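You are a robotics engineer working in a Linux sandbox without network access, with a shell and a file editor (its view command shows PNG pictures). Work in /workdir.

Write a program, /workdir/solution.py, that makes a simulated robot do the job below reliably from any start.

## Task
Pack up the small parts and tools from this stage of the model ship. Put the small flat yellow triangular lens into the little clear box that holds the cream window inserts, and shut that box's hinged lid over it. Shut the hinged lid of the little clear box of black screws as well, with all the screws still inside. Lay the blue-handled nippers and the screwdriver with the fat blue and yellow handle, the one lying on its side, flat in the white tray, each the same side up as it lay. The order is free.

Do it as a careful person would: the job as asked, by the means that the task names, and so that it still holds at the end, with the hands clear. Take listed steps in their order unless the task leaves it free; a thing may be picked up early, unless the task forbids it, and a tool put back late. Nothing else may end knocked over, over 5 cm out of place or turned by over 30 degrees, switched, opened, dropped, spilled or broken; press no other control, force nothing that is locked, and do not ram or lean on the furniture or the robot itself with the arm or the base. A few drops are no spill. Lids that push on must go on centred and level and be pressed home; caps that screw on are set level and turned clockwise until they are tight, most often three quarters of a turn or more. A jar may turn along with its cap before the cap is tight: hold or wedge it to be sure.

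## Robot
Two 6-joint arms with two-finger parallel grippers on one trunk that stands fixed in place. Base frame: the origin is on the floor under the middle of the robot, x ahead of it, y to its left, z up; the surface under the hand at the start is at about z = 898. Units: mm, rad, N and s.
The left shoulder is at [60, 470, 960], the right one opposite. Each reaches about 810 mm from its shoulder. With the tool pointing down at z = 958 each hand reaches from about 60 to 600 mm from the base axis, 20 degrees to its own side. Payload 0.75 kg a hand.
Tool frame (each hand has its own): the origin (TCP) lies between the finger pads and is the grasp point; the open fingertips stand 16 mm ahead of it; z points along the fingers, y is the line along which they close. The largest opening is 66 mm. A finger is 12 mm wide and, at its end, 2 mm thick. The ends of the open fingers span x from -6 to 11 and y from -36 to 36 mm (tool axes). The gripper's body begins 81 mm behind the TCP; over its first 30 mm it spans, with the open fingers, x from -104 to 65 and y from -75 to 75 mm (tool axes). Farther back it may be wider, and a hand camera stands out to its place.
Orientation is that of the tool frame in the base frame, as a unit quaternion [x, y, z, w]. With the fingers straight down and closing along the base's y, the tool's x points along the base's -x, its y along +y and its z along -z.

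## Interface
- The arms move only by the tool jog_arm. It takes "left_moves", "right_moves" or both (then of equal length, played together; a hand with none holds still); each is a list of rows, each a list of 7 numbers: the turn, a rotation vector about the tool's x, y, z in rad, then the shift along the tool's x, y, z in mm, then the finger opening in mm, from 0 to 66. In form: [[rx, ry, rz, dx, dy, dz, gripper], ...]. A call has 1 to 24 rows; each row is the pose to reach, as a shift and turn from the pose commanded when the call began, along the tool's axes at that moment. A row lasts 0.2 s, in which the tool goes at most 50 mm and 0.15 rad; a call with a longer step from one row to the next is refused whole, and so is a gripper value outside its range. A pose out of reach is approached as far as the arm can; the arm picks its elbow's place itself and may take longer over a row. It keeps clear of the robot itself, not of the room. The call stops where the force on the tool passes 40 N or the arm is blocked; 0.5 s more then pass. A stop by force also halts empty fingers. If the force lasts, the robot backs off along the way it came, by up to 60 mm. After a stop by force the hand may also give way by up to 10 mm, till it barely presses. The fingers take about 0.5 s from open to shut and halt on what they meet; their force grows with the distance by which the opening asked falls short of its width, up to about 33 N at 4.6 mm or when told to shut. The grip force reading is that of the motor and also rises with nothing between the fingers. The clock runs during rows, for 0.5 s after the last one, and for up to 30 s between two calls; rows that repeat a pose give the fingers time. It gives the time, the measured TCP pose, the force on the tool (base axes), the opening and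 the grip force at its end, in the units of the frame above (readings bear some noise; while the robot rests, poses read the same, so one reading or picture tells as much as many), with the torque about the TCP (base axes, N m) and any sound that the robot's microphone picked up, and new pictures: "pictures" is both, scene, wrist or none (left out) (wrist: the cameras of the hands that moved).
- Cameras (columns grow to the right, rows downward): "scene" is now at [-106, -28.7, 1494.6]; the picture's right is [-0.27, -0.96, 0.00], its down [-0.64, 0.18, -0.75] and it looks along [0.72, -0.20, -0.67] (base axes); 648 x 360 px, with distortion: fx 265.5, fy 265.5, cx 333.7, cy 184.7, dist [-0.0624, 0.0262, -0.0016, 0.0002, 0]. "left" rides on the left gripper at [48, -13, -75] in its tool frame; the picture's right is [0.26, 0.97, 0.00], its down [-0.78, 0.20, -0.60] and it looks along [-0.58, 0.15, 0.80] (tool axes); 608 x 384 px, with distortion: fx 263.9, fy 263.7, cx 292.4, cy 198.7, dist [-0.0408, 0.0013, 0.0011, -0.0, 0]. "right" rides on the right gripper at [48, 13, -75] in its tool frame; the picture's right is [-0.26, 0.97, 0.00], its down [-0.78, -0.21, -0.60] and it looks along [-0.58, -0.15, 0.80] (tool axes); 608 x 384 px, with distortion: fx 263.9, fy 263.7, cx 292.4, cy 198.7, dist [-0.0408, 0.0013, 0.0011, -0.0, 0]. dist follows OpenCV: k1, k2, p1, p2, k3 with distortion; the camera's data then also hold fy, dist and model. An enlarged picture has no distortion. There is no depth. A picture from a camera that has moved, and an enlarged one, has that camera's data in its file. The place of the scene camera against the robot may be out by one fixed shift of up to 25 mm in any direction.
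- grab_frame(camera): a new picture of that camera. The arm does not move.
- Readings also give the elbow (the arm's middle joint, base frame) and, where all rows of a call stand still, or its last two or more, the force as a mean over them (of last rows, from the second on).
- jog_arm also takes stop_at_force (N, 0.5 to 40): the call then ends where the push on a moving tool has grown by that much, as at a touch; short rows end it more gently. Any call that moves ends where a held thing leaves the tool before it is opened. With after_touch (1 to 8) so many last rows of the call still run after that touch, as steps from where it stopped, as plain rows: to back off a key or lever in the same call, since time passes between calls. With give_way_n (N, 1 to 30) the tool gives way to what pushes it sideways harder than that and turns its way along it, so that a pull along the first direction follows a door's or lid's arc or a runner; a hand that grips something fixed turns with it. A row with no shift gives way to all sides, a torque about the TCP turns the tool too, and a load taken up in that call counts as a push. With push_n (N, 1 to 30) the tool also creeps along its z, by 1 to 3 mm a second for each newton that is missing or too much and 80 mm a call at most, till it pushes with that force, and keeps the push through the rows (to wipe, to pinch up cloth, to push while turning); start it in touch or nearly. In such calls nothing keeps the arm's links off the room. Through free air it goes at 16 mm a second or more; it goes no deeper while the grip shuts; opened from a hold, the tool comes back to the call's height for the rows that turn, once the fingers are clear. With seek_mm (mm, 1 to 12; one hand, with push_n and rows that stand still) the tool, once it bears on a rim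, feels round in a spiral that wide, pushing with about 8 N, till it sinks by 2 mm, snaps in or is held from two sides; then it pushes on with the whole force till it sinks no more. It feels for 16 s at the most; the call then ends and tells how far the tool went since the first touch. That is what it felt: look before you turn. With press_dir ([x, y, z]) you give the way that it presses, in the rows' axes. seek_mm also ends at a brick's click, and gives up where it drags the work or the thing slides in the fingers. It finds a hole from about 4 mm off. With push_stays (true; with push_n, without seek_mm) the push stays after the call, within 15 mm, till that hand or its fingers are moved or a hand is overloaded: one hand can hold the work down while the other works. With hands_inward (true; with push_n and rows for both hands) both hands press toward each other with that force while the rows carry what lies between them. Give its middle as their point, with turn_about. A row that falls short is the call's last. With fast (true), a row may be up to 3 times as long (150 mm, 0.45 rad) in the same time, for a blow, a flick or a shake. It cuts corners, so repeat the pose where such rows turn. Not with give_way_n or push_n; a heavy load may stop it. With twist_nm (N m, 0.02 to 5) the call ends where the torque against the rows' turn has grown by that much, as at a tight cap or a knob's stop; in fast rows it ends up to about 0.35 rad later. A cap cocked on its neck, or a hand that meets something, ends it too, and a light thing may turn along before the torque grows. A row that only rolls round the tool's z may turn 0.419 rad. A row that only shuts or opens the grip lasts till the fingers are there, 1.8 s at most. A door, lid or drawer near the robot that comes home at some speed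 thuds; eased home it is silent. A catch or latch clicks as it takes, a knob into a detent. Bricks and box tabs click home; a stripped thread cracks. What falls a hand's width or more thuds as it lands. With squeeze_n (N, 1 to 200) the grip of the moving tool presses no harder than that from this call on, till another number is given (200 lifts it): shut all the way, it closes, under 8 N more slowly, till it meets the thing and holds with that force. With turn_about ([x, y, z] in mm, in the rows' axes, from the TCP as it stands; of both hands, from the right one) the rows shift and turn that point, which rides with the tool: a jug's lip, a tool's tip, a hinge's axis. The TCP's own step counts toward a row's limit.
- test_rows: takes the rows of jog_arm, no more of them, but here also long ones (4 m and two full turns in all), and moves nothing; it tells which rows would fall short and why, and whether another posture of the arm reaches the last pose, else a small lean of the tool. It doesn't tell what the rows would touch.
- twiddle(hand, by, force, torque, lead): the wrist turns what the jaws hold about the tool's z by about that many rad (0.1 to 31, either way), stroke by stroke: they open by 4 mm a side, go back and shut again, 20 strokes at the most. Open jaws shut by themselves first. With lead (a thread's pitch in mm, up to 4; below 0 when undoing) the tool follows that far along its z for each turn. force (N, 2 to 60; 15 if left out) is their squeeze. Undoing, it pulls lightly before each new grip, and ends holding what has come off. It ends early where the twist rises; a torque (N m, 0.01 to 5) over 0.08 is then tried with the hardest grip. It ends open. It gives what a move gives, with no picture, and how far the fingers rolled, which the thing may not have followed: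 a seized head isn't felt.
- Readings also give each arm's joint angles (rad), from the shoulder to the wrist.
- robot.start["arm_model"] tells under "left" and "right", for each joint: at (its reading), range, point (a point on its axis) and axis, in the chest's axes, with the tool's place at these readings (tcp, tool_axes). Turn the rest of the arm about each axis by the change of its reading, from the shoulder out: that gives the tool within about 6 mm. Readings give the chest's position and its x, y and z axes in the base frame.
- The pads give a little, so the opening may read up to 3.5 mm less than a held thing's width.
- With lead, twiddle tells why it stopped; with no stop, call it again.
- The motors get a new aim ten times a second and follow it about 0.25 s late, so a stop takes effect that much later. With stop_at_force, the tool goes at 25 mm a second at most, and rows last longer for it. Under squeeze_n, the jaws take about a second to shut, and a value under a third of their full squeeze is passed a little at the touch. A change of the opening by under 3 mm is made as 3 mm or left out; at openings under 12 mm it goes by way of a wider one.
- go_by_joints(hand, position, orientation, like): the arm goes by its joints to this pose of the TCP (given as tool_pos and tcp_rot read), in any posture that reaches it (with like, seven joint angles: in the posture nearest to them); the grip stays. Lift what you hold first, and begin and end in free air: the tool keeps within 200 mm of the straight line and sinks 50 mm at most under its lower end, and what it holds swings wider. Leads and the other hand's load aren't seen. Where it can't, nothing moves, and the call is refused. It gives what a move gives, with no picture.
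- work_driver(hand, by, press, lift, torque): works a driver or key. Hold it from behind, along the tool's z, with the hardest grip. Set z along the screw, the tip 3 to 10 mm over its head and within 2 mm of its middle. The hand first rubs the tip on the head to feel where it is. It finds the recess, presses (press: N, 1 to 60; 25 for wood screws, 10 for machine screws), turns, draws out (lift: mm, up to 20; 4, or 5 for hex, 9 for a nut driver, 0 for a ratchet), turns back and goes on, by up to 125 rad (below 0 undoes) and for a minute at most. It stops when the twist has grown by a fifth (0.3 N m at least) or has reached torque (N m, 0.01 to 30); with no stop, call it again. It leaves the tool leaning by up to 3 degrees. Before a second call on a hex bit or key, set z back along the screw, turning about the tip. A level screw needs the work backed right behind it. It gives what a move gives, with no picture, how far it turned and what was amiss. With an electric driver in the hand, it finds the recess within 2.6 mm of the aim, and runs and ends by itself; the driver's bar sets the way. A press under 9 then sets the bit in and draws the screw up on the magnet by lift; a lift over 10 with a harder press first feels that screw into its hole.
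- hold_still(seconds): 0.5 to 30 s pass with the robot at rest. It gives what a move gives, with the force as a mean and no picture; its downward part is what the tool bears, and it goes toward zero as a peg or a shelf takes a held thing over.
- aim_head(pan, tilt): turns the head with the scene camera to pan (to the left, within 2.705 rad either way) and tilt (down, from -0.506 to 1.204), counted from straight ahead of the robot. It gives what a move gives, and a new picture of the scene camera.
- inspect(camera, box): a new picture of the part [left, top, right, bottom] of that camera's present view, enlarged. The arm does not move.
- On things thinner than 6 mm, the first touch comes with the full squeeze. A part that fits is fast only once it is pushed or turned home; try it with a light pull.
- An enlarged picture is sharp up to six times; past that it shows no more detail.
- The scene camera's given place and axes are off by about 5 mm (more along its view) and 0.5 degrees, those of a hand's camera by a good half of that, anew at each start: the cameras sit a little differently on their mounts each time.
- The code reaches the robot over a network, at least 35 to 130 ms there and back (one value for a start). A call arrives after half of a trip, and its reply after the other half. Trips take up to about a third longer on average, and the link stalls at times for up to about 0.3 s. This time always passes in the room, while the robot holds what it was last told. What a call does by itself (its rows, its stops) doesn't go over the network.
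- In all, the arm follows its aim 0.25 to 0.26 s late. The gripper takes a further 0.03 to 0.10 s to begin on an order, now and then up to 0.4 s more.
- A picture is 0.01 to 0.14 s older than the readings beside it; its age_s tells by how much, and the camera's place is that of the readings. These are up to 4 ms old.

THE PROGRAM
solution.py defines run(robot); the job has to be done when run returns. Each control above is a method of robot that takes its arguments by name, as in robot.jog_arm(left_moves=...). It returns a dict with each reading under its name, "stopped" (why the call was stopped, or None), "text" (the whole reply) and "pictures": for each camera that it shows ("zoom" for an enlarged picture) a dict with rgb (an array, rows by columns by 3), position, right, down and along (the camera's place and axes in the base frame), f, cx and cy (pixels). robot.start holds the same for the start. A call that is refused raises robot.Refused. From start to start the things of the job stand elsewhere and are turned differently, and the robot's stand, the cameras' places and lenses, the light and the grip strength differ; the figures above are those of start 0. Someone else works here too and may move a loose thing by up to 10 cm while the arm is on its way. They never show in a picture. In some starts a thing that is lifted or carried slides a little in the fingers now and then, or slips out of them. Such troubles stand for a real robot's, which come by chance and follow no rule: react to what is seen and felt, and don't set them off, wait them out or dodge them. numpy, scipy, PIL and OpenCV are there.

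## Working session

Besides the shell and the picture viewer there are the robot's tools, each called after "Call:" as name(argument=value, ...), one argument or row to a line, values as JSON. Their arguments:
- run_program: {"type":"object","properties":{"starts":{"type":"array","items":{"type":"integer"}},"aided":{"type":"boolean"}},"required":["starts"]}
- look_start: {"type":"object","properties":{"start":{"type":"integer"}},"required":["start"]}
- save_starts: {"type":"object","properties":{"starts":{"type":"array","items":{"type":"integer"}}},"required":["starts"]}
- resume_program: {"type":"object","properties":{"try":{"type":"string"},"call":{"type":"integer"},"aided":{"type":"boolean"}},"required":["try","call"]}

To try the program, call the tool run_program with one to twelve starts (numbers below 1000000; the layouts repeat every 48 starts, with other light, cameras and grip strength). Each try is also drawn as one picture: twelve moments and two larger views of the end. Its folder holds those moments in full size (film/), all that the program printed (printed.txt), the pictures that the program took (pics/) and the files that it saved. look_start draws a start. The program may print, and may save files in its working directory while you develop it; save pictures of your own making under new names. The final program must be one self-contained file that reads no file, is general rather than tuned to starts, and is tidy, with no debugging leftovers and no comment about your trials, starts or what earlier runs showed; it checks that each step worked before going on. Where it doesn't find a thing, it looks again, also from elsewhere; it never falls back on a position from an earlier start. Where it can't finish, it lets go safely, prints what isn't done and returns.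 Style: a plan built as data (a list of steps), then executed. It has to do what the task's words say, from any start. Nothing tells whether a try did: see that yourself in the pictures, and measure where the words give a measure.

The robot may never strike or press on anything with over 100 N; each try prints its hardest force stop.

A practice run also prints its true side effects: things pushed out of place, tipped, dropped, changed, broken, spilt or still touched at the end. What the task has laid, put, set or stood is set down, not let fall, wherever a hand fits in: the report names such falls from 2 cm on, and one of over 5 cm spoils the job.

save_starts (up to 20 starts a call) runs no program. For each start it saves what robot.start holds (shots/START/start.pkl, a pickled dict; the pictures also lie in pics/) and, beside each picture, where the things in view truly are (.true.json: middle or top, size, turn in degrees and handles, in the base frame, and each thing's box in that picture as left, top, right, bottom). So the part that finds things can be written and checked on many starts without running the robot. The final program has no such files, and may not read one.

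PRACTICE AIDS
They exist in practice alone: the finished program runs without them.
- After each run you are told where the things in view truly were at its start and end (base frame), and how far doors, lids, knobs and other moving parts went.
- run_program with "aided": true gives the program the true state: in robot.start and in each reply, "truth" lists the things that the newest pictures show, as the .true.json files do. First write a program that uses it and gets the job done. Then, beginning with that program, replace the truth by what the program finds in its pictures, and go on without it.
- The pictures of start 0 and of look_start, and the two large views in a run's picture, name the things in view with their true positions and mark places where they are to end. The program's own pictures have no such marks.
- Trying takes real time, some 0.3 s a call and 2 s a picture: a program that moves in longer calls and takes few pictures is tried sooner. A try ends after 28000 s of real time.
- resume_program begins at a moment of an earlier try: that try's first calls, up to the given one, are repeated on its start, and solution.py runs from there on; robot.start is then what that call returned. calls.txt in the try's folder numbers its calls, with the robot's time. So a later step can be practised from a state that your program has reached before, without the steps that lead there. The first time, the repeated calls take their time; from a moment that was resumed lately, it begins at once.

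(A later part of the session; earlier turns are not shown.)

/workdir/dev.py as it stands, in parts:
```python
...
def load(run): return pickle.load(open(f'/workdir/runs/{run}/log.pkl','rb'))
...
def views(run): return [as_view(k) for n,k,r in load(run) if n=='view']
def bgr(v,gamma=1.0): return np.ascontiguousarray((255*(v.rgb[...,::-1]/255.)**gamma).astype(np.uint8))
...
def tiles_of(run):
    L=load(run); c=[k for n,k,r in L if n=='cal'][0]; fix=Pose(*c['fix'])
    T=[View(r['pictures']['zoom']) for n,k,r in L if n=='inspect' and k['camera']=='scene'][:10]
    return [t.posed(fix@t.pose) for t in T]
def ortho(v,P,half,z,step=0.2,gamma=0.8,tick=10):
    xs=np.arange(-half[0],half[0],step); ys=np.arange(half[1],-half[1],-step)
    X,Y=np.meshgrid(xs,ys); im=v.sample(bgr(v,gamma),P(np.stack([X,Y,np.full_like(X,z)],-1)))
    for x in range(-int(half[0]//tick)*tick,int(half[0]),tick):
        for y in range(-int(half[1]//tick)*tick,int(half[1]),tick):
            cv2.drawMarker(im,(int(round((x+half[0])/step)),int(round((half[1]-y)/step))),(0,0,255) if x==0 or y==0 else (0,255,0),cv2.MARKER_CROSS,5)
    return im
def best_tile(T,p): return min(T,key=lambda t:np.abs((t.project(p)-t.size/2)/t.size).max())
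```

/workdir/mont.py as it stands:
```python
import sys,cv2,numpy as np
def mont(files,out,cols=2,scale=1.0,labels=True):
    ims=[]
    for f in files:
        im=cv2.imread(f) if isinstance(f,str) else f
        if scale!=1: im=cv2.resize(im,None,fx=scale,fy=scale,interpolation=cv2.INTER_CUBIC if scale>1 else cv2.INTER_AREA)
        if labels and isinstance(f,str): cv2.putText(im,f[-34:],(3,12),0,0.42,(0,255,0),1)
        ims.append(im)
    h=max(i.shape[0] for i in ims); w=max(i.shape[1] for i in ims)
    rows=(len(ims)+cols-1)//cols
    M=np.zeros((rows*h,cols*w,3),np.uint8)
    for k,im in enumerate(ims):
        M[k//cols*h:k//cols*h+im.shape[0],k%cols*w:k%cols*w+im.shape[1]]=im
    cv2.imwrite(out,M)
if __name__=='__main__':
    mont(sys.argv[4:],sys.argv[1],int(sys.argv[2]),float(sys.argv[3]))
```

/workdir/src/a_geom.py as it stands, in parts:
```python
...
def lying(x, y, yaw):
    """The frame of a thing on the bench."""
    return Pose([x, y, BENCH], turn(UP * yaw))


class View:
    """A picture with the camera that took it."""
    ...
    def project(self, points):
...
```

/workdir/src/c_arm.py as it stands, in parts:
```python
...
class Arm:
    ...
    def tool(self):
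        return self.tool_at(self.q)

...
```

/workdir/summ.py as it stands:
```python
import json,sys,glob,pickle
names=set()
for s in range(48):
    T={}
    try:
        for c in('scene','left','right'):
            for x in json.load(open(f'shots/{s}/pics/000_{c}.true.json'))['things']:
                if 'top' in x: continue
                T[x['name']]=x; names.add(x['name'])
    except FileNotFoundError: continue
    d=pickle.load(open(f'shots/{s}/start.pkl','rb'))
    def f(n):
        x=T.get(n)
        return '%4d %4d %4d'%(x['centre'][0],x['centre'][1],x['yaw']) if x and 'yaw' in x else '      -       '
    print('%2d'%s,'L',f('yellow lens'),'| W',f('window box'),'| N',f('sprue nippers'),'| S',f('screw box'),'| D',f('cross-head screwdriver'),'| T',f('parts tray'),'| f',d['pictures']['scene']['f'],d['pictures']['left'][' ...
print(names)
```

```bash
cd /workdir && python3 summ.py; cat shots/0/pics/*scene*.true.json | head -150; ls runs/009_start0 runs/009_start0/pics | head -60; cat exp/e6.py
```

```text
 0 L  396  116   36 | W  477   83  158 | N  560 -130  -90 | S  440 -110  -90 | D  371 -170  -17 | T  480 -260    0 | f 265.5 263.9 263.9 (384, 608) (360, 648)
 1 L  381   66   81 | W  364  -34  -90 | N  478  -36 -111 | S       -        | D  321 -170  -17 | T       -        | f 310.4 263.9 263.9 (384, 608) (360, 648)
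 2 L  316   84  163 | W  420  208   41 | N  510  -30  -90 | S       -        | D  321  -70  -17 | T       -        | f 276.6 263.9 263.9 (384, 608) (360, 648)
 3 L  475   -8  131 | W  372   25 -137 | N  560  -80  -90 | S       -        | D  371 -120  -17 | T       -        | f 236.2 263.9 263.9 (384, 608) (360, 648)
 4 L  356   53  -56 | W  381  213  -75 | N  479   98   70 | S       -        | D  321  -70  -17 | T       -        | f 317.7 263.9 263.9 (384, 608) (360, 648)
 5 L  317  225    2 | W  408  174   26 | N  497   -5 -110 | S       -        | D  321  -70  -17 | T       -        | f 228.0 263.9 263.9 (384, 608) (360, 648)
 6 L  434  180 -161 | W  329  242   99 | N  510  -30  -90 | S       -        | D  321  -70  -17 | T       -        | f 229.7 263.9 263.9 (384, 608) (360, 648)
 7 L       -        | W  452  150  -42 | N  560 -130  -90 | S  440 -110  -90 | D  371 -170  -17 | T  480 -260    0 | f 249.7 263.9 263.9 (384, 608) (360, 648)
 8 L  406   73   10 | W  506  202  -32 | N  465   74   77 | S  440  -60  -90 | D  371 -120  -17 | T       -        | f 267.6 263.9 263.9 (384, 608) (360, 648)
 9 L  293   61   10 | W  397   78  -23 | N  510  -30  -90 | S       -        | D  321  -70  -17 | T       -        | f 316.1 263.9 263.9 (384, 608) (360, 648)
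10 L  361   32  148 | W  478   84   23 | N  560  -80  -90 | S  440  -60  -90 | D  371 -120  -17 | T       -        | f 277.6 263.9 263.9 (384, 608) (360, 648)
11 L  303  162   23 | W  442  -14   28 | N  532   27   82 | S  440 -110  -90 | D  371 -170  -17 | T  480 -260    0 | f 317.2 263.9 263.9 (384, 608) (360, 648)
12 L  375  178   78 | W  265   97 -150 | N  510  -80  -90 | S       -        | D  321 -120  -17 | T       -        | f 319.7 263.9 263.9 (384, 608) (360, 648)
13 L  263   87   57 | W  363  226  142 | N  510  -30  -90 | S  390  -10  -90 | D  321  -70  -17 | T       -        | f 229.9 263.9 263.9 (384, 608) (360, 648)
14 L  258   75   76 | W  446   39  -98 | N  478  -37    2 | S  390 -110  -90 | D  321 -170  -17 | T  430 -260    0 | f 288.1 263.9 263.9 (384, 608) (360, 648)
15 L  232  155  -40 | W  428  136    0 | N  482   -9  -94 | S  390  -10  -90 | D  321  -70  -17 | T       -        | f 267.2 263.9 263.9 (384, 608) (360, 648)
16 L  256  111  174 | W  318  122  -88 | N  510  -30  -90 | S       -        | D  321  -70  -17 | T       -        | f 291.2 263.9 263.9 (384, 608) (360, 648)
17 L  453   48  141 | W  343  117   18 | N  497  -94  -98 | S       -        | D  321 -170  -17 | T       -        | f 254.0 263.9 263.9 (384, 608) (360, 648)
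18 L  429  130   -4 | W  419   33  -55 | N  518  -59   88 | S       -        | D  371 -120  -17 | T       -        | f 310.9 263.9 263.9 (384, 608) (360, 648)
19 L  340   66  -59 | W  450  103   36 | N  480  -79  110 | S  390 -110  -90 | D  321 -170  -17 | T  430 -260    0 | f 277.4 263.9 263.9 (384, 608) (360, 648)
20 L  515  177   48 | W  377  145  -79 | N  537   48  -75 | S       -        | D  371  -20  -17 | T       -        | f 320.8 263.9 263.9 (384, 608) (360, 648)
21 L  305  107  -95 | W  370  153 -116 | N  544   38   91 | S       -        | D  371  -70  -17 | T       -        | f 315.6 263.9 263.9 (384, 608) (360, 648)
22 L  494   10  -98 | W  372  153  -68 | N  560  -80  -90 | S  440  -60  -90 | D  371 -120  -17 | T       -        | f 276.4 263.9 263.9 (384, 608) (360, 648)
23 L  271  200   76 | W  353  189 -123 | N  510  -30  -90 | S       -        | D  321  -70  -17 | T       -        | f 236.1 263.9 263.9 (384, 608) (360, 648)
24 L  333  -18   34 | W  445  193 -179 | N  544  -59  -68 | S  440  -60  -90 | D  371 -120  -17 | T       -        | f 283.8 263.9 263.9 (384, 608) (360, 648)
25 L       -        | W  460   45   19 | N  610 -130  -90 | S  490 -110  -90 | D  421 -170  -17 | T  530 -260    0 | f 243.4 263.9 263.9 (384, 608) (360, 648)
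26 L  394  255   42 | W  334  219  163 | N  510  -30  -90 | S       -        | D  321  -70  -17 | T       -        | f 247.4 263.9 263.9 (384, 608) (360, 648)
27 L  310   67  160 | W  381  182  151 | N  549  -63   91 | S       -        | D  371 -120  -17 | T       -        | f 305.5 263.9 263.9 (384, 608) (360, 648)
28 L  398  251  -95 | W  350  136  112 | N  494    6  115 | S  390  -10  -90 | D  321  -70  -17 | T       -        | f 304.3 263.9 263.9 (384, 608) (360, 648)
29 L  244  115   55 | W  487   39 -116 | N  499  -91  107 | S  390 -110  -90 | D  321 -170  -17 | T  430 -260    0 | f 232.4 263.9 263.9 (384, 608) (360, 648)
30 L  307   42   27 | W  499  115  -59 | N  502   -6   91 | S  440 -110  -90 | D  371 -170  -17 | T  480 -260    0 | f 272.3 263.9 263.9 (384, 608) (360, 648)
31 L  319   53   84 | W  311  -74  143 | N  486  -99   60 | S       -        | D  321 -170  -17 | T  430 -260    0 | f 248.7 263.9 263.9 (384, 608) (360, 648)
32 L  371  -19   55 | W  478  154   38 | N  560  -80  -90 | S  440  -60  -90 | D  371 -120  -17 | T  480 -210    0 | f 258.0 263.9 263.9 (384, 608) (360, 648)
33 L  341    4 -126 | W  381  115    4 | N  457   93   90 | S       -        | D  371 -120  -17 | T       -        | f 236.8 263.9 263.9 (384, 608) (360, 648)
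34 L  324   50 -137 | W  339  176    6 | N  494    6   84 | S       -        | D  321  -70  -17 | T       -        | f 230.3 263.9 263.9 (384, 608) (360, 648)
35 L  249   35  -87 | W  433   84 -170 | N  480  -75  -87 | S  390 -110  -90 | D  321 -170  -17 | T       -        | f 299.8 263.9 263.9 (384, 608) (360, 648)
{'small screw', 'window box', 'paint drawer', 'parts tray', 'window box lid', 'cross-head screwdriver', 'yellow lens', 'sprue nippers', 'window insert', 'strip of black tape', 'water bottle', 'tweezers', 'screw box', 'nipper handle', 'tweezers leg', 'phone', 'bridge deck', 'rinsing glass', 'water bottle cap', 'small camera', 'screw box lid'}
{"time_s": 0.0, "things": [{"name": "yellow lens", "centre": [396.0, 116.0, 898.0], "size": [22.0, 17.0, 2.0], "yaw": 36.0, "tilt": 0, "foot_top_z": [897.0, 899.0], "box": [223, 234, 230, 241]}, {"name": "window box", "centre": [477.0, 83.0, 905.0], "size": [54.0, 55.0, 15.0], "yaw": 158.0, "tilt": 0, "foot_top_z": [897.0, 912.0], "box": [224, 205, 247, 222]}, {"name": "window box lid", "centre": [463.0, 47.0, 939.0], "handles": [[460.0, 41.0, 965.0]], "moves": "turns", "axis": [0.93, -0.37, 0.0], "pivot": [467.0, 57.0, 912.0], "now": 105.0, "shut_open": [0.0, 150.0], "box": [242, 194, 251, 219]}, {"name": "screw box lid", "centre": [477.0, -110.0, 938.0], "handles": [[482.0, -110.0, 962.0]], "moves": "turns", "axis": [0.0, 1.0, 0.0], "pivot": [466.0, -110.0, 913.0], "now": 105.0, "shut_open": [0.0, 178.0], "box": [294, 184, 309, 201]}, {"name": "sprue nippers", "centre": [560.0, -130.0, 902.0], "size": [132.0, 56.0, 10.0], "yaw": -90.0, "tilt": 2, "foot_top_z": [896.0, 909.0]}, {"name": "parts tray", "top": [480.0, -260.0, 900.0], "size": [144.0, 104.0], "yaw": 0.0}, {"name": "cross-head screwdriver", "centre": [371.0, -170.0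, 910.0], "size": [24.0, 24.0, 125.0], "yaw": -17.0, "tilt": 90, "foot_top_z": [897.0, 922.0], "box": [323, 204, 333, 241]}, {"name": "screw box", "centre": [440.0, -110.0, 905.0], "size": [50.0, 51.0, 16.0], "yaw": -90.0, "tilt": 0, "foot_top_z": [897.0, 913.0], "box": [295, 199, 312, 218]}, {"name": "window insert", "centre": [458.0, 75.0, 903.0], "size": [7.0, 7.0, 3.0], "yaw": -28.0, "tilt": 0, "foot_top_z": [901.0, 904.0]}, {"name": "window insert", "centre": [470.0, 70.0, 903.0], "size": [7.0, 7.0, 3.0], "yaw": -63.0, "tilt": 0, "foot_top_z": [901.0, 904.0]}, {"name": "window insert", "centre": [477.0, 85.0, 903.0], "size": [7.0, 7.0, 3.0], "yaw": -113.0, "tilt": 0, "foot_top_z": [901.0, 904.0]}, {"name": "window insert", "centre": [481.0, 97.0, 903.0], "size": [7.0, 7.0, 3.0], "yaw": -27.0, "tilt": 0, "foot_top_z": [901.0, 904.0]}, {"name": "window insert", "centre": [485.0, 64.0, 903.0], "size": [7.0, 7.0, 3.0], "yaw": -69.0, "tilt": 0, "foot_top_z": [901.0, 904.0]}, {"name": "nipper handle", "centre": [515.0, -139.0, 901.0], "moves": "turns", "axis": [-0.03, 0.01, 1.0], "pivot": [540.0, -88.0, 901.0], "now": -0.0, "shut_open": [0.0, 16.0], "box": [295, 189, 326, 194]}, {"name": "parts tray", "centre": [480.0, -260.0, 907.0], "size": [160.0, 120.0, 20.0], "yaw": 0.0, "tilt": 0, "foot_top_z": [897.0, 917.0], "box": [323, 170, 373, 213]}, {"name": "strip of black tape", "centre": [599.0, -261.0, 900.0], "size": [156.0, 22.0, 0.0], "yaw": -90.0, "tilt": 0, "foot_top_z": [900.0, 901.0]}]}runs/009_start0:
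calls.txt
film
film.png
log.pkl
out.txt
pics
printed.txt
solution.py

runs/009_start0/pics:
000_left.json
000_left.png
000_right.json
000_right.png
000_scene.json
000_scene.png
003_scene.json
003_scene.png
004_zoom.json
004_zoom.png
005_zoom.json
005_zoom.png
006_zoom.json
006_zoom.png
007_zoom.json
007_zoom.png
008_zoom.json
008_zoom.png
009_zoom.json
009_zoom.png
010_zoom.json
010_zoom.png
011_zoom.json
011_zoom.png
012_zoom.json
012_zoom.png
013_zoom.json
013_zoom.png
018_left.json
018_left.png
022_left.json
022_left.png
027_left.json
027_left.png
031_left.json
031_left.png
035_left.json
035_left.png
039_left.json
039_left.png
044_left.json
044_left.png
049_left.json
049_left.png
055_right.json
055_right.png
059_right.json
059_right.png
064_right.json
def run(robot):
    (l,r),bench,tiles,fix=setup(robot)
    c=np.array(truth(robot,'parts tray')['centre'])
    for a in(r,):
        a.go([Pose([c[0]-20,c[1],1000],tool_axes(np.pi/2))])
        a.go([Pose([c[0]-20,c[1],950],tool_axes(np.pi/2))],within=1)
        for w in(66,44,22,0):
            a.grip(w); look(a,bench,'w%d'%w)
            keep(a,a.view([190,80,420,225]),'z%d'%w)
        a.grip(30)
        a.go([Pose([c[0]-20,c[1],1020],tool_axes(np.pi/2))])
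        # side views from the scene camera
        eye=tiles[0].pose.p
        for spin in(0,np.pi/2):
            P=c+(eye-c)*0.22+[0,50,0]
            z=np.array([0.25,0.9,-0.35]); z/=np.linalg.norm(z)
            y=(P-eye)-z*((P-eye)@z); y/=-np.linalg.norm(y)
            R=np.c_[np.cross(y,z),y,z]@about('z',spin)
            if np.abs(a.joints_for(Pose(P,R))[5])>2.5: R=R@about('z',np.pi)
            dbg(a.joints_for(Pose(P,R)))
            a.jump(Pose(P,R)); a.rest()
            whole=View(robot.grab_frame(camera='scene')['pictures']['scene']); whole=whole.posed(fix@whole.pose)
            u,v=whole.project(P-z*45)
            zv=View(robot.inspect(camera='scene',box=[int(u-62),int(v-42),int(u+62),int(v+42)])['pictures']['zoom'])
            keep(a,zv.posed(fix@zv.pose),'side')
        a.jump(parked(a))
    a=l; c=np.array(truth(robot,'yellow lens')['centre'])
    a.go([Pose([c[0],c[1],1000],tool_axes(np.pi/2))],within=1); look(a,bench,'l1')
    for z in(950,925):
        P=Pose([c[0]-30,c[1]+100,z],tool_axes(np.pi/2)); n=robot.n
        a.go([P],within=1); dbg(robot.n-n,a.tool.to(P)); look(a,bench,'l%d'%z);dbg(a.tool.to(P))
    a.grip(20)
    for z in range(921,903,-2):
        P=Pose([c[0]-30,c[1]+100,z],tool_axes(np.pi/2)); a.follow([P]); dbg(z,a.tool.p,a.force)
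    v=a.view(); f=bench.locate(v,(3,0.01)); dbg(v.pose.to(f[0])); keep(a,v,'touch')
    a.go([P.shifted([0,0,60])])
```

View /workdir/start0/pics/000_scene.png

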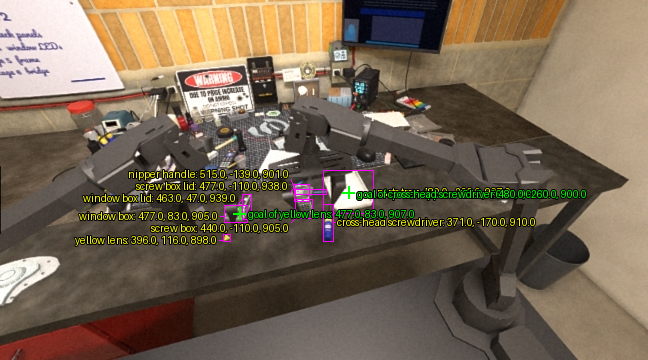

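```bash
cd /workdir && cat > t10.py <<'E'
from dev import *
T=tiles_of('009_start0')
print([t.size for t in T])
mont([bgr(t) for t in T[:9]],'v/a.png',3,0.8)
V=views('009_start0')
print([(v.tag,v.size,v.w) for v in V])
mont([bgr(v) for v in V if v.tag in('w66','w22','w0','l1','l950','touch')],'v/b.png',2,1)
E
python3 t10.py
```

```text
[array([648, 359]), array([648, 359]), array([648, 359]), array([648, 359]), array([648, 359]), array([648, 359]), array([648, 359]), array([648, 359]), array([648, 359]), array([648, 359])]
[('w66', array([608, 384]), 66.0), ('z66', array([608, 384]), 66.0), ('w44', array([608, 384]), 44.0), ('z44', array([608, 384]), 44.0), ('w22', array([608, 384]), 22.0), ('z22', array([608, 384]), 22.0), ('w0', array([608, 384]), 0.0), ('z0', array([608, 384]), 0.0), ('side', array([648, 359]), 30.1), ('side', array([648, 359]), 30.1), ('l1', array([608, 384]), 66.0), ('l950', array([608, 384]), 66.0), ('l925', array([608, 384]), 66.0), ('touch', array([608, 384]), 20.1)]
```

View /workdir/v/a.png

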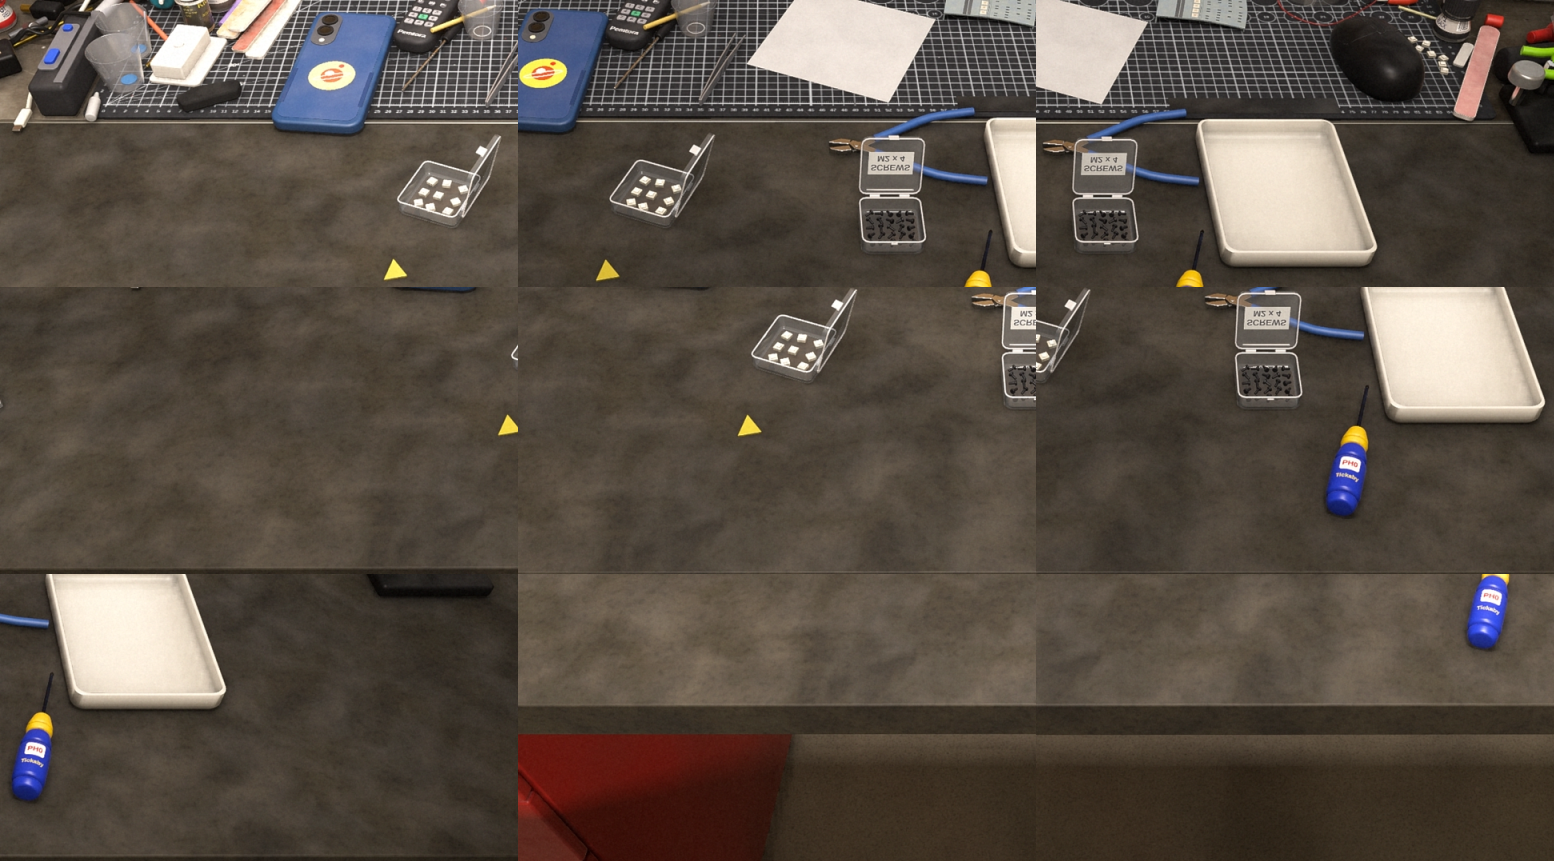

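View /workdir/v/b.png

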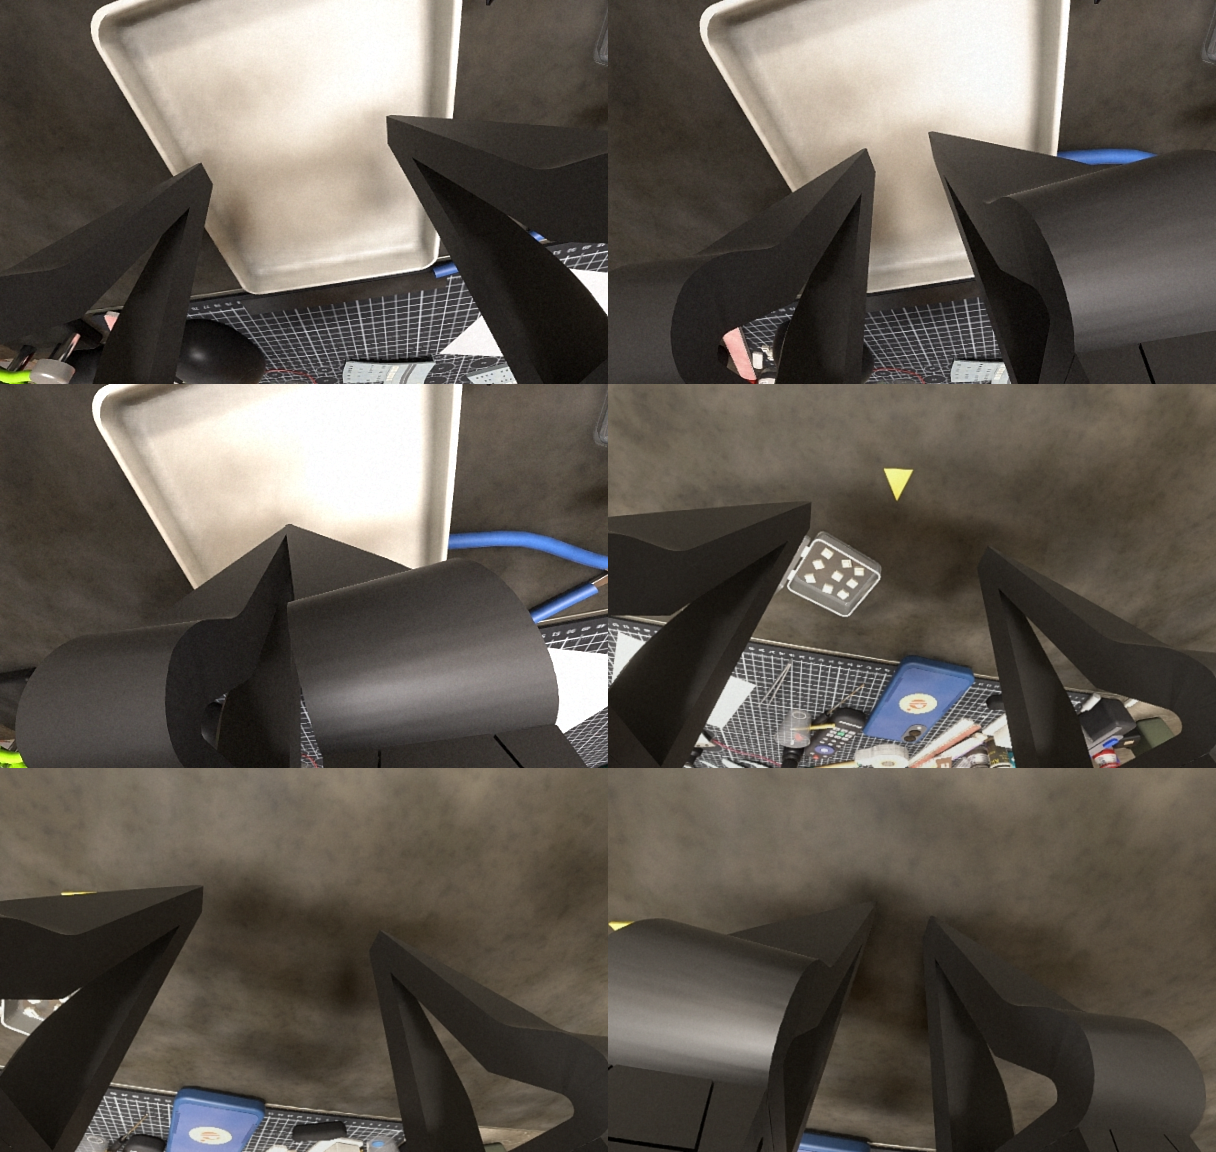

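```bash
cd /workdir && cat > t11.py <<'E'
from dev import *
V=views('009_start0')
def parts(w):
    a=np.linspace(0,2*np.pi,17)[:-1]
    out=[]
    for s in(1,-1):
        wedge=[(x,y,z) for z,xs,t in((16,(-1,8.7),1.7),(-25,(-20,13),18),(-47,(-28,15),26)) for x in xs for y in(0,t)]
        drum=[(-3+27*np.cos(t),y,-59+24*np.sin(t)) for t in a for y in(0,26)]
        for P in(wedge,drum):
            P=np.array(P,float); P[:,1]=s*(P[:,1]+w/2); out.append(P)
    return out
ims=[]
for v in V:
  if v.tag in('w66','w44','w22','w0','l1','touch'):
    im=bgr(v,0.6)
    for P in parts(v.w):
        uv=v.project(v.tool(P)).astype(np.float32); H=cv2.convexHull(uv)
        cv2.polylines(im,[np.round(H).astype(np.int32)],True,(0,255,0),1)
    ims.append(im)
mont(ims,'v/b.png',2,1)
E
python3 t11.py; python3 - <<'E'
import json,glob
seen={}
for s in (0,7,25,11,14):
    for f in glob.glob(f'/workdir/shots/{s}/pics/*.true.json'):
        for t in json.load(open(f))['things']:
            if t['name'] not in ('window insert','small screw') and 'centre' in t and 'size' in t: seen.setdefault(t['name'],{})[s]=(t['centre'],t['size'],t.get('foot_top_z'))
for k,v in seen.items(): print(k,list(v.items())[:2])
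E
```

```text
yellow lens [(0, ([396.0, 116.0, 898.0], [22.0, 17.0, 2.0], [897.0, 899.0])), (11, ([303.0, 162.0, 898.0], [22.0, 17.0, 2.0], [897.0, 899.0]))]
window box [(0, ([477.0, 83.0, 905.0], [54.0, 55.0, 15.0], [897.0, 912.0])), (7, ([452.0, 150.0, 905.0], [54.0, 55.0, 15.0], [897.0, 912.0]))]
sprue nippers [(0, ([560.0, -130.0, 902.0], [132.0, 56.0, 10.0], [896.0, 909.0])), (7, ([560.0, -130.0, 902.0], [132.0, 56.0, 10.0], [896.0, 909.0]))]
cross-head screwdriver [(0, ([371.0, -170.0, 910.0], [24.0, 24.0, 125.0], [897.0, 922.0])), (7, ([371.0, -170.0, 910.0], [24.0, 24.0, 125.0], [897.0, 922.0]))]
screw box [(0, ([440.0, -110.0, 905.0], [50.0, 51.0, 16.0], [897.0, 913.0])), (7, ([440.0, -110.0, 905.0], [50.0, 51.0, 16.0], [897.0, 913.0]))]
parts tray [(0, ([480.0, -260.0, 907.0], [160.0, 120.0, 20.0], [897.0, 917.0])), (7, ([480.0, -260.0, 907.0], [160.0, 120.0, 20.0], [897.0, 917.0]))]
strip of black tape [(0, ([599.0, -261.0, 900.0], [156.0, 22.0, 0.0], [900.0, 901.0])), (25, ([649.0, -261.0, 900.0], [156.0, 22.0, 0.0], [900.0, 901.0]))]
water bottle cap [(25, ([450.0, 810.0, 1051.0], [30.0, 30.0, 16.0], [1043.0, 1059.0]))]
water bottle [(25, ([450.0, 810.0, 976.0], [60.0, 60.0, 158.0], [897.0, 1055.0]))]
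bridge deck [(25, ([448.0, 613.0, 907.0], [178.0, 129.0, 20.0], [897.0, 917.0]))]
rinsing glass [(25, ([590.0, 810.0, 938.0], [68.0, 66.0, 80.0], [897.0, 978.0]))]
small camera [(25, ([707.0, 544.0, 922.0], [75.0, 79.0, 50.0], [897.0, 947.0]))]
```

View /workdir/v/b.png

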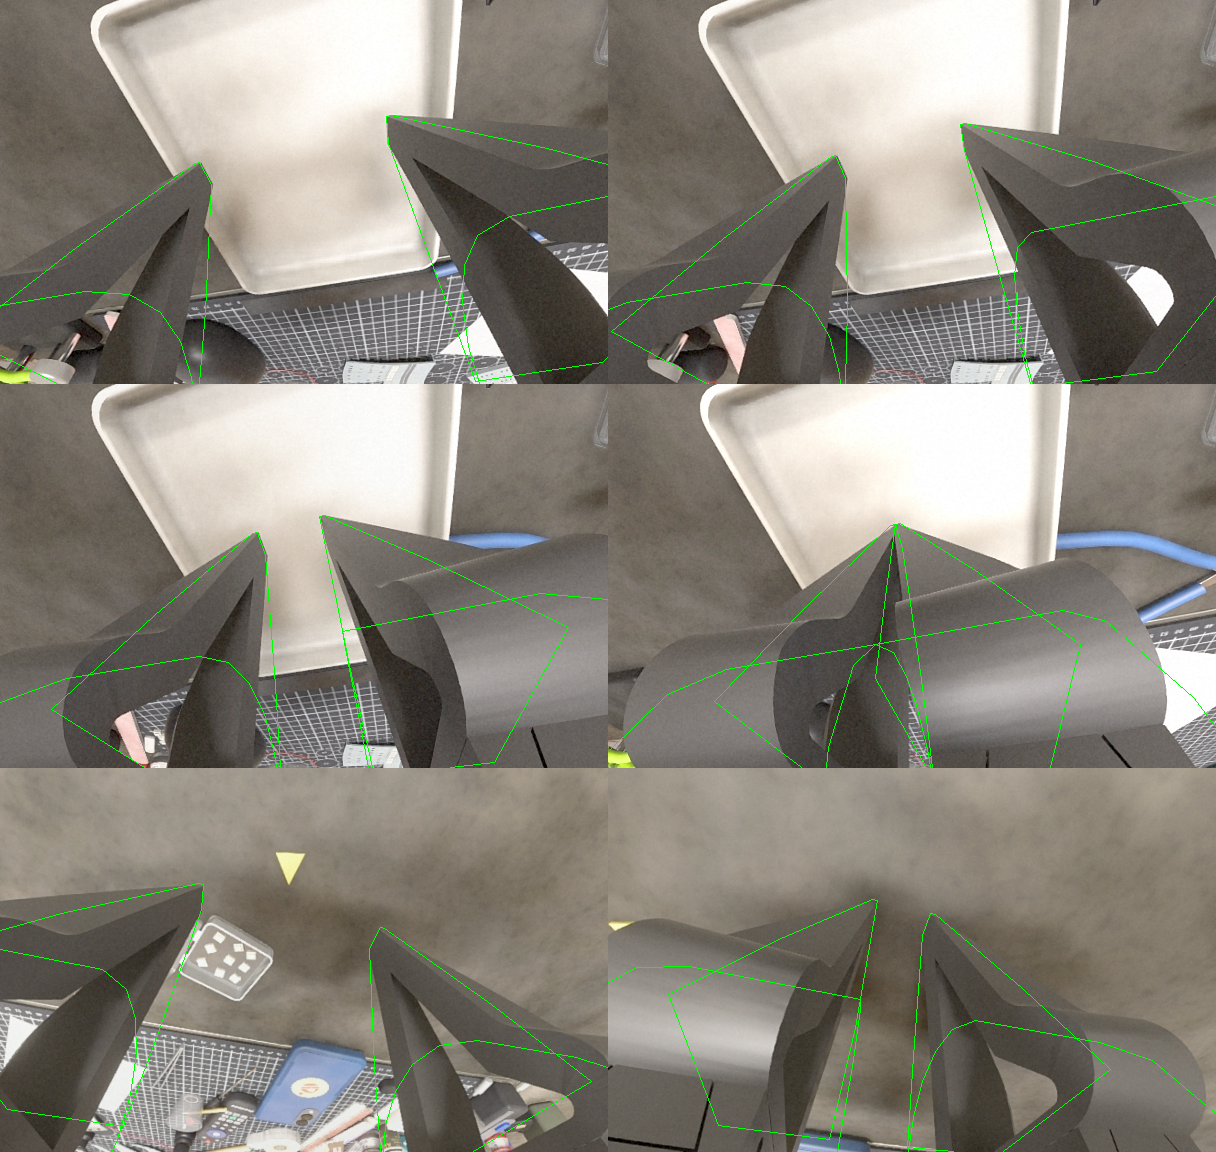

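```bash
cd /workdir && cat > t11.py <<'E'
from dev import *
V=views('009_start0')
def parts(w):
    a=np.linspace(0,2*np.pi,17)[:-1]
    out=[]
    for s in(1,-1):
        wedge=[(x,y,z) for z,xs,t in((16,(-1,8.7),1.7),(-25,(-20,11),19),(-47,(-30,12),29)) for x in xs for y in(0,t)]
        drum=[(-3+28*np.cos(t),y,-57+28*np.sin(t)) for t in a for y in(0,27)]
        for P in(wedge,drum):
            P=np.array(P,float); P[:,1]=s*(P[:,1]+w/2); out.append(P)
    return out
ims=[]
for v in V:
  if v.tag in('w44','w0','l1','touch','side'):
    im=bgr(v,0.6)
    for P in parts(v.w):
        uv=v.project(v.tool(P)).astype(np.float32); H=cv2.convexHull(uv)
        cv2.polylines(im,[np.round(H).astype(np.int32)],True,(0,255,0),1)
    ims.append(im)
mont(ims,'v/b.png',2,1)
E
python3 t11.py
```

```text
(no output)
```

View /workdir/v/b.png

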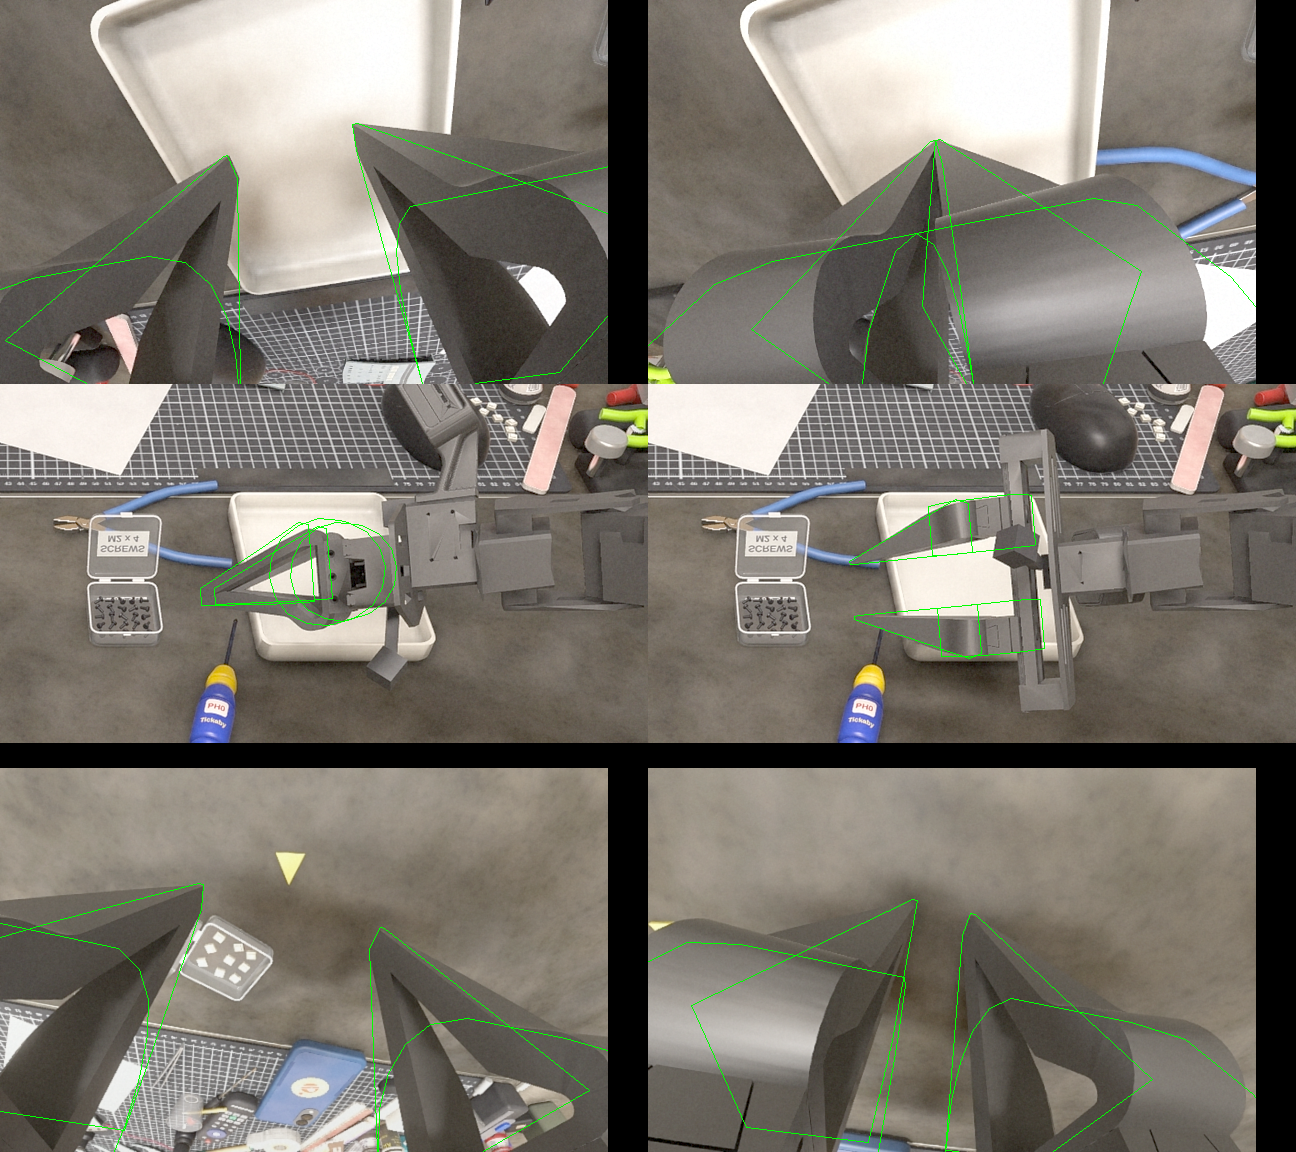

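```bash
cd /workdir && cat > t11.py <<'E'
from dev import *
V=views('009_start0')
FINGER=((16,-1,8.7,1.7),(-22,-23,13,19),(-31,-29,22,24),(-44,-36,25,29),(-75,-30,22,29))
def parts(w):
    out=[]
    for s in(1,-1):
        C=[[(x,s*(w/2+y),z) for x in(a,b) for y in(0,t)] for z,a,b,t in FINGER]
        out+=[np.array(p+q,float) for p,q in zip(C,C[1:])]
    return out
ims=[]
for v in V:
  if v.tag in('w44','w0','l1','touch'):
    im=bgr(v,0.6); m=np.zeros(im.shape[:2],np.uint8)
    for P in parts(v.w):
        uv=v.project(v.tool(P)).astype(np.float32); H=cv2.convexHull(uv)
        cv2.fillConvexPoly(m,np.round(H).astype(np.int32),1)
    cs,_=cv2.findContours(m,cv2.RETR_LIST,cv2.CHAIN_APPROX_NONE); cv2.drawContours(im,cs,-1,(0,255,0),1)
    ims.append(im)
mont(ims,'v/b.png',2,0.9)
# nippers from older logs
import json
for run in ('006_start1','006_start3','006_start12','008_start1','008_start3'):
    L=load(run); print(run,[ (n,sum(1 for a,_,_ in L if a==n)) for n in set(a for a,_,_ in L)])
E
python3 t11.py
```

```text
006_start1 [('inspect', 6), ('start', 1), ('cmd', 32), ('jog_arm', 32), ('aim_head', 1)]
006_start3 [('inspect', 6), ('start', 1), ('cmd', 32), ('jog_arm', 32), ('aim_head', 1)]
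006_start12 [('inspect', 6), ('start', 1), ('cmd', 32), ('jog_arm', 32), ('aim_head', 1)]
008_start1 [('go_by_joints', 6), ('start', 1), ('jog_arm', 114), ('hold_still', 28), ('lag', 140)]
008_start3 [('go_by_joints', 6), ('start', 1), ('jog_arm', 113), ('hold_still', 28), ('lag', 140)]
```

View /workdir/v/b.png

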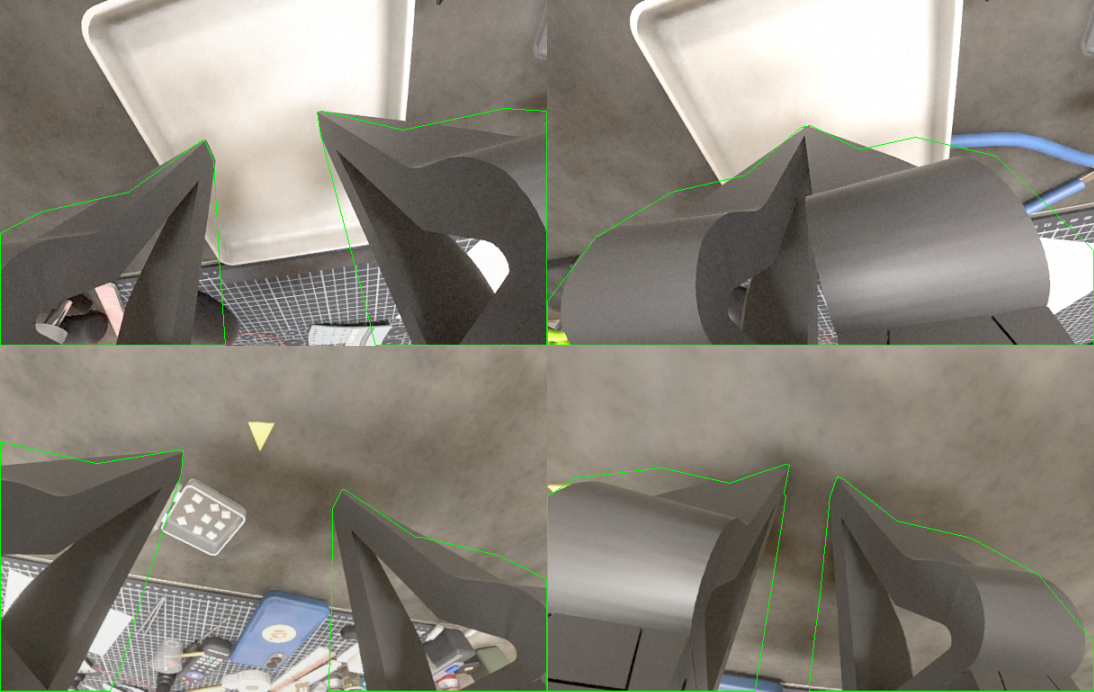

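```bash
cd /workdir && cat > t12.py <<'E'
from dev import *
L=load('006_start1')
T=[View(r['pictures']['zoom']) for n,k,r in L if n=='inspect']
tr=[t for n,k,r in L for t in r.get('truth',[]) if 'nipper' in t['name']]
print(tr[:2])
P=lying(478,-36,np.radians(-111))
t=best_tile(T,P.p); print(t.f)
ims=[ortho(t,P,(90,50),4.5,step=0.15)]
T=tiles_of('009_start0'); P=lying(560,-130,np.radians(-90)); t=T[1]
ims.append(ortho(t,P,(90,50),4.5,step=0.15))
mont(ims,'v/a.png',1,1)
E
python3 t12.py
```

```text
[{'name': 'sprue nippers', 'centre': [478.0, -36.0, 901.0], 'size': [132.0, 56.0, 10.0], 'yaw': -111.0, 'tilt': 0, 'foot_top_z': [896.0, 906.0]}, {'name': 'sprue nippers', 'centre': [478.0, -36.0, 901.0], 'size': [132.0, 56.0, 10.0], 'yaw': -111.0, 'tilt': 0, 'foot_top_z': [896.0, 906.0]}]
[1287.2 1287.2]
```

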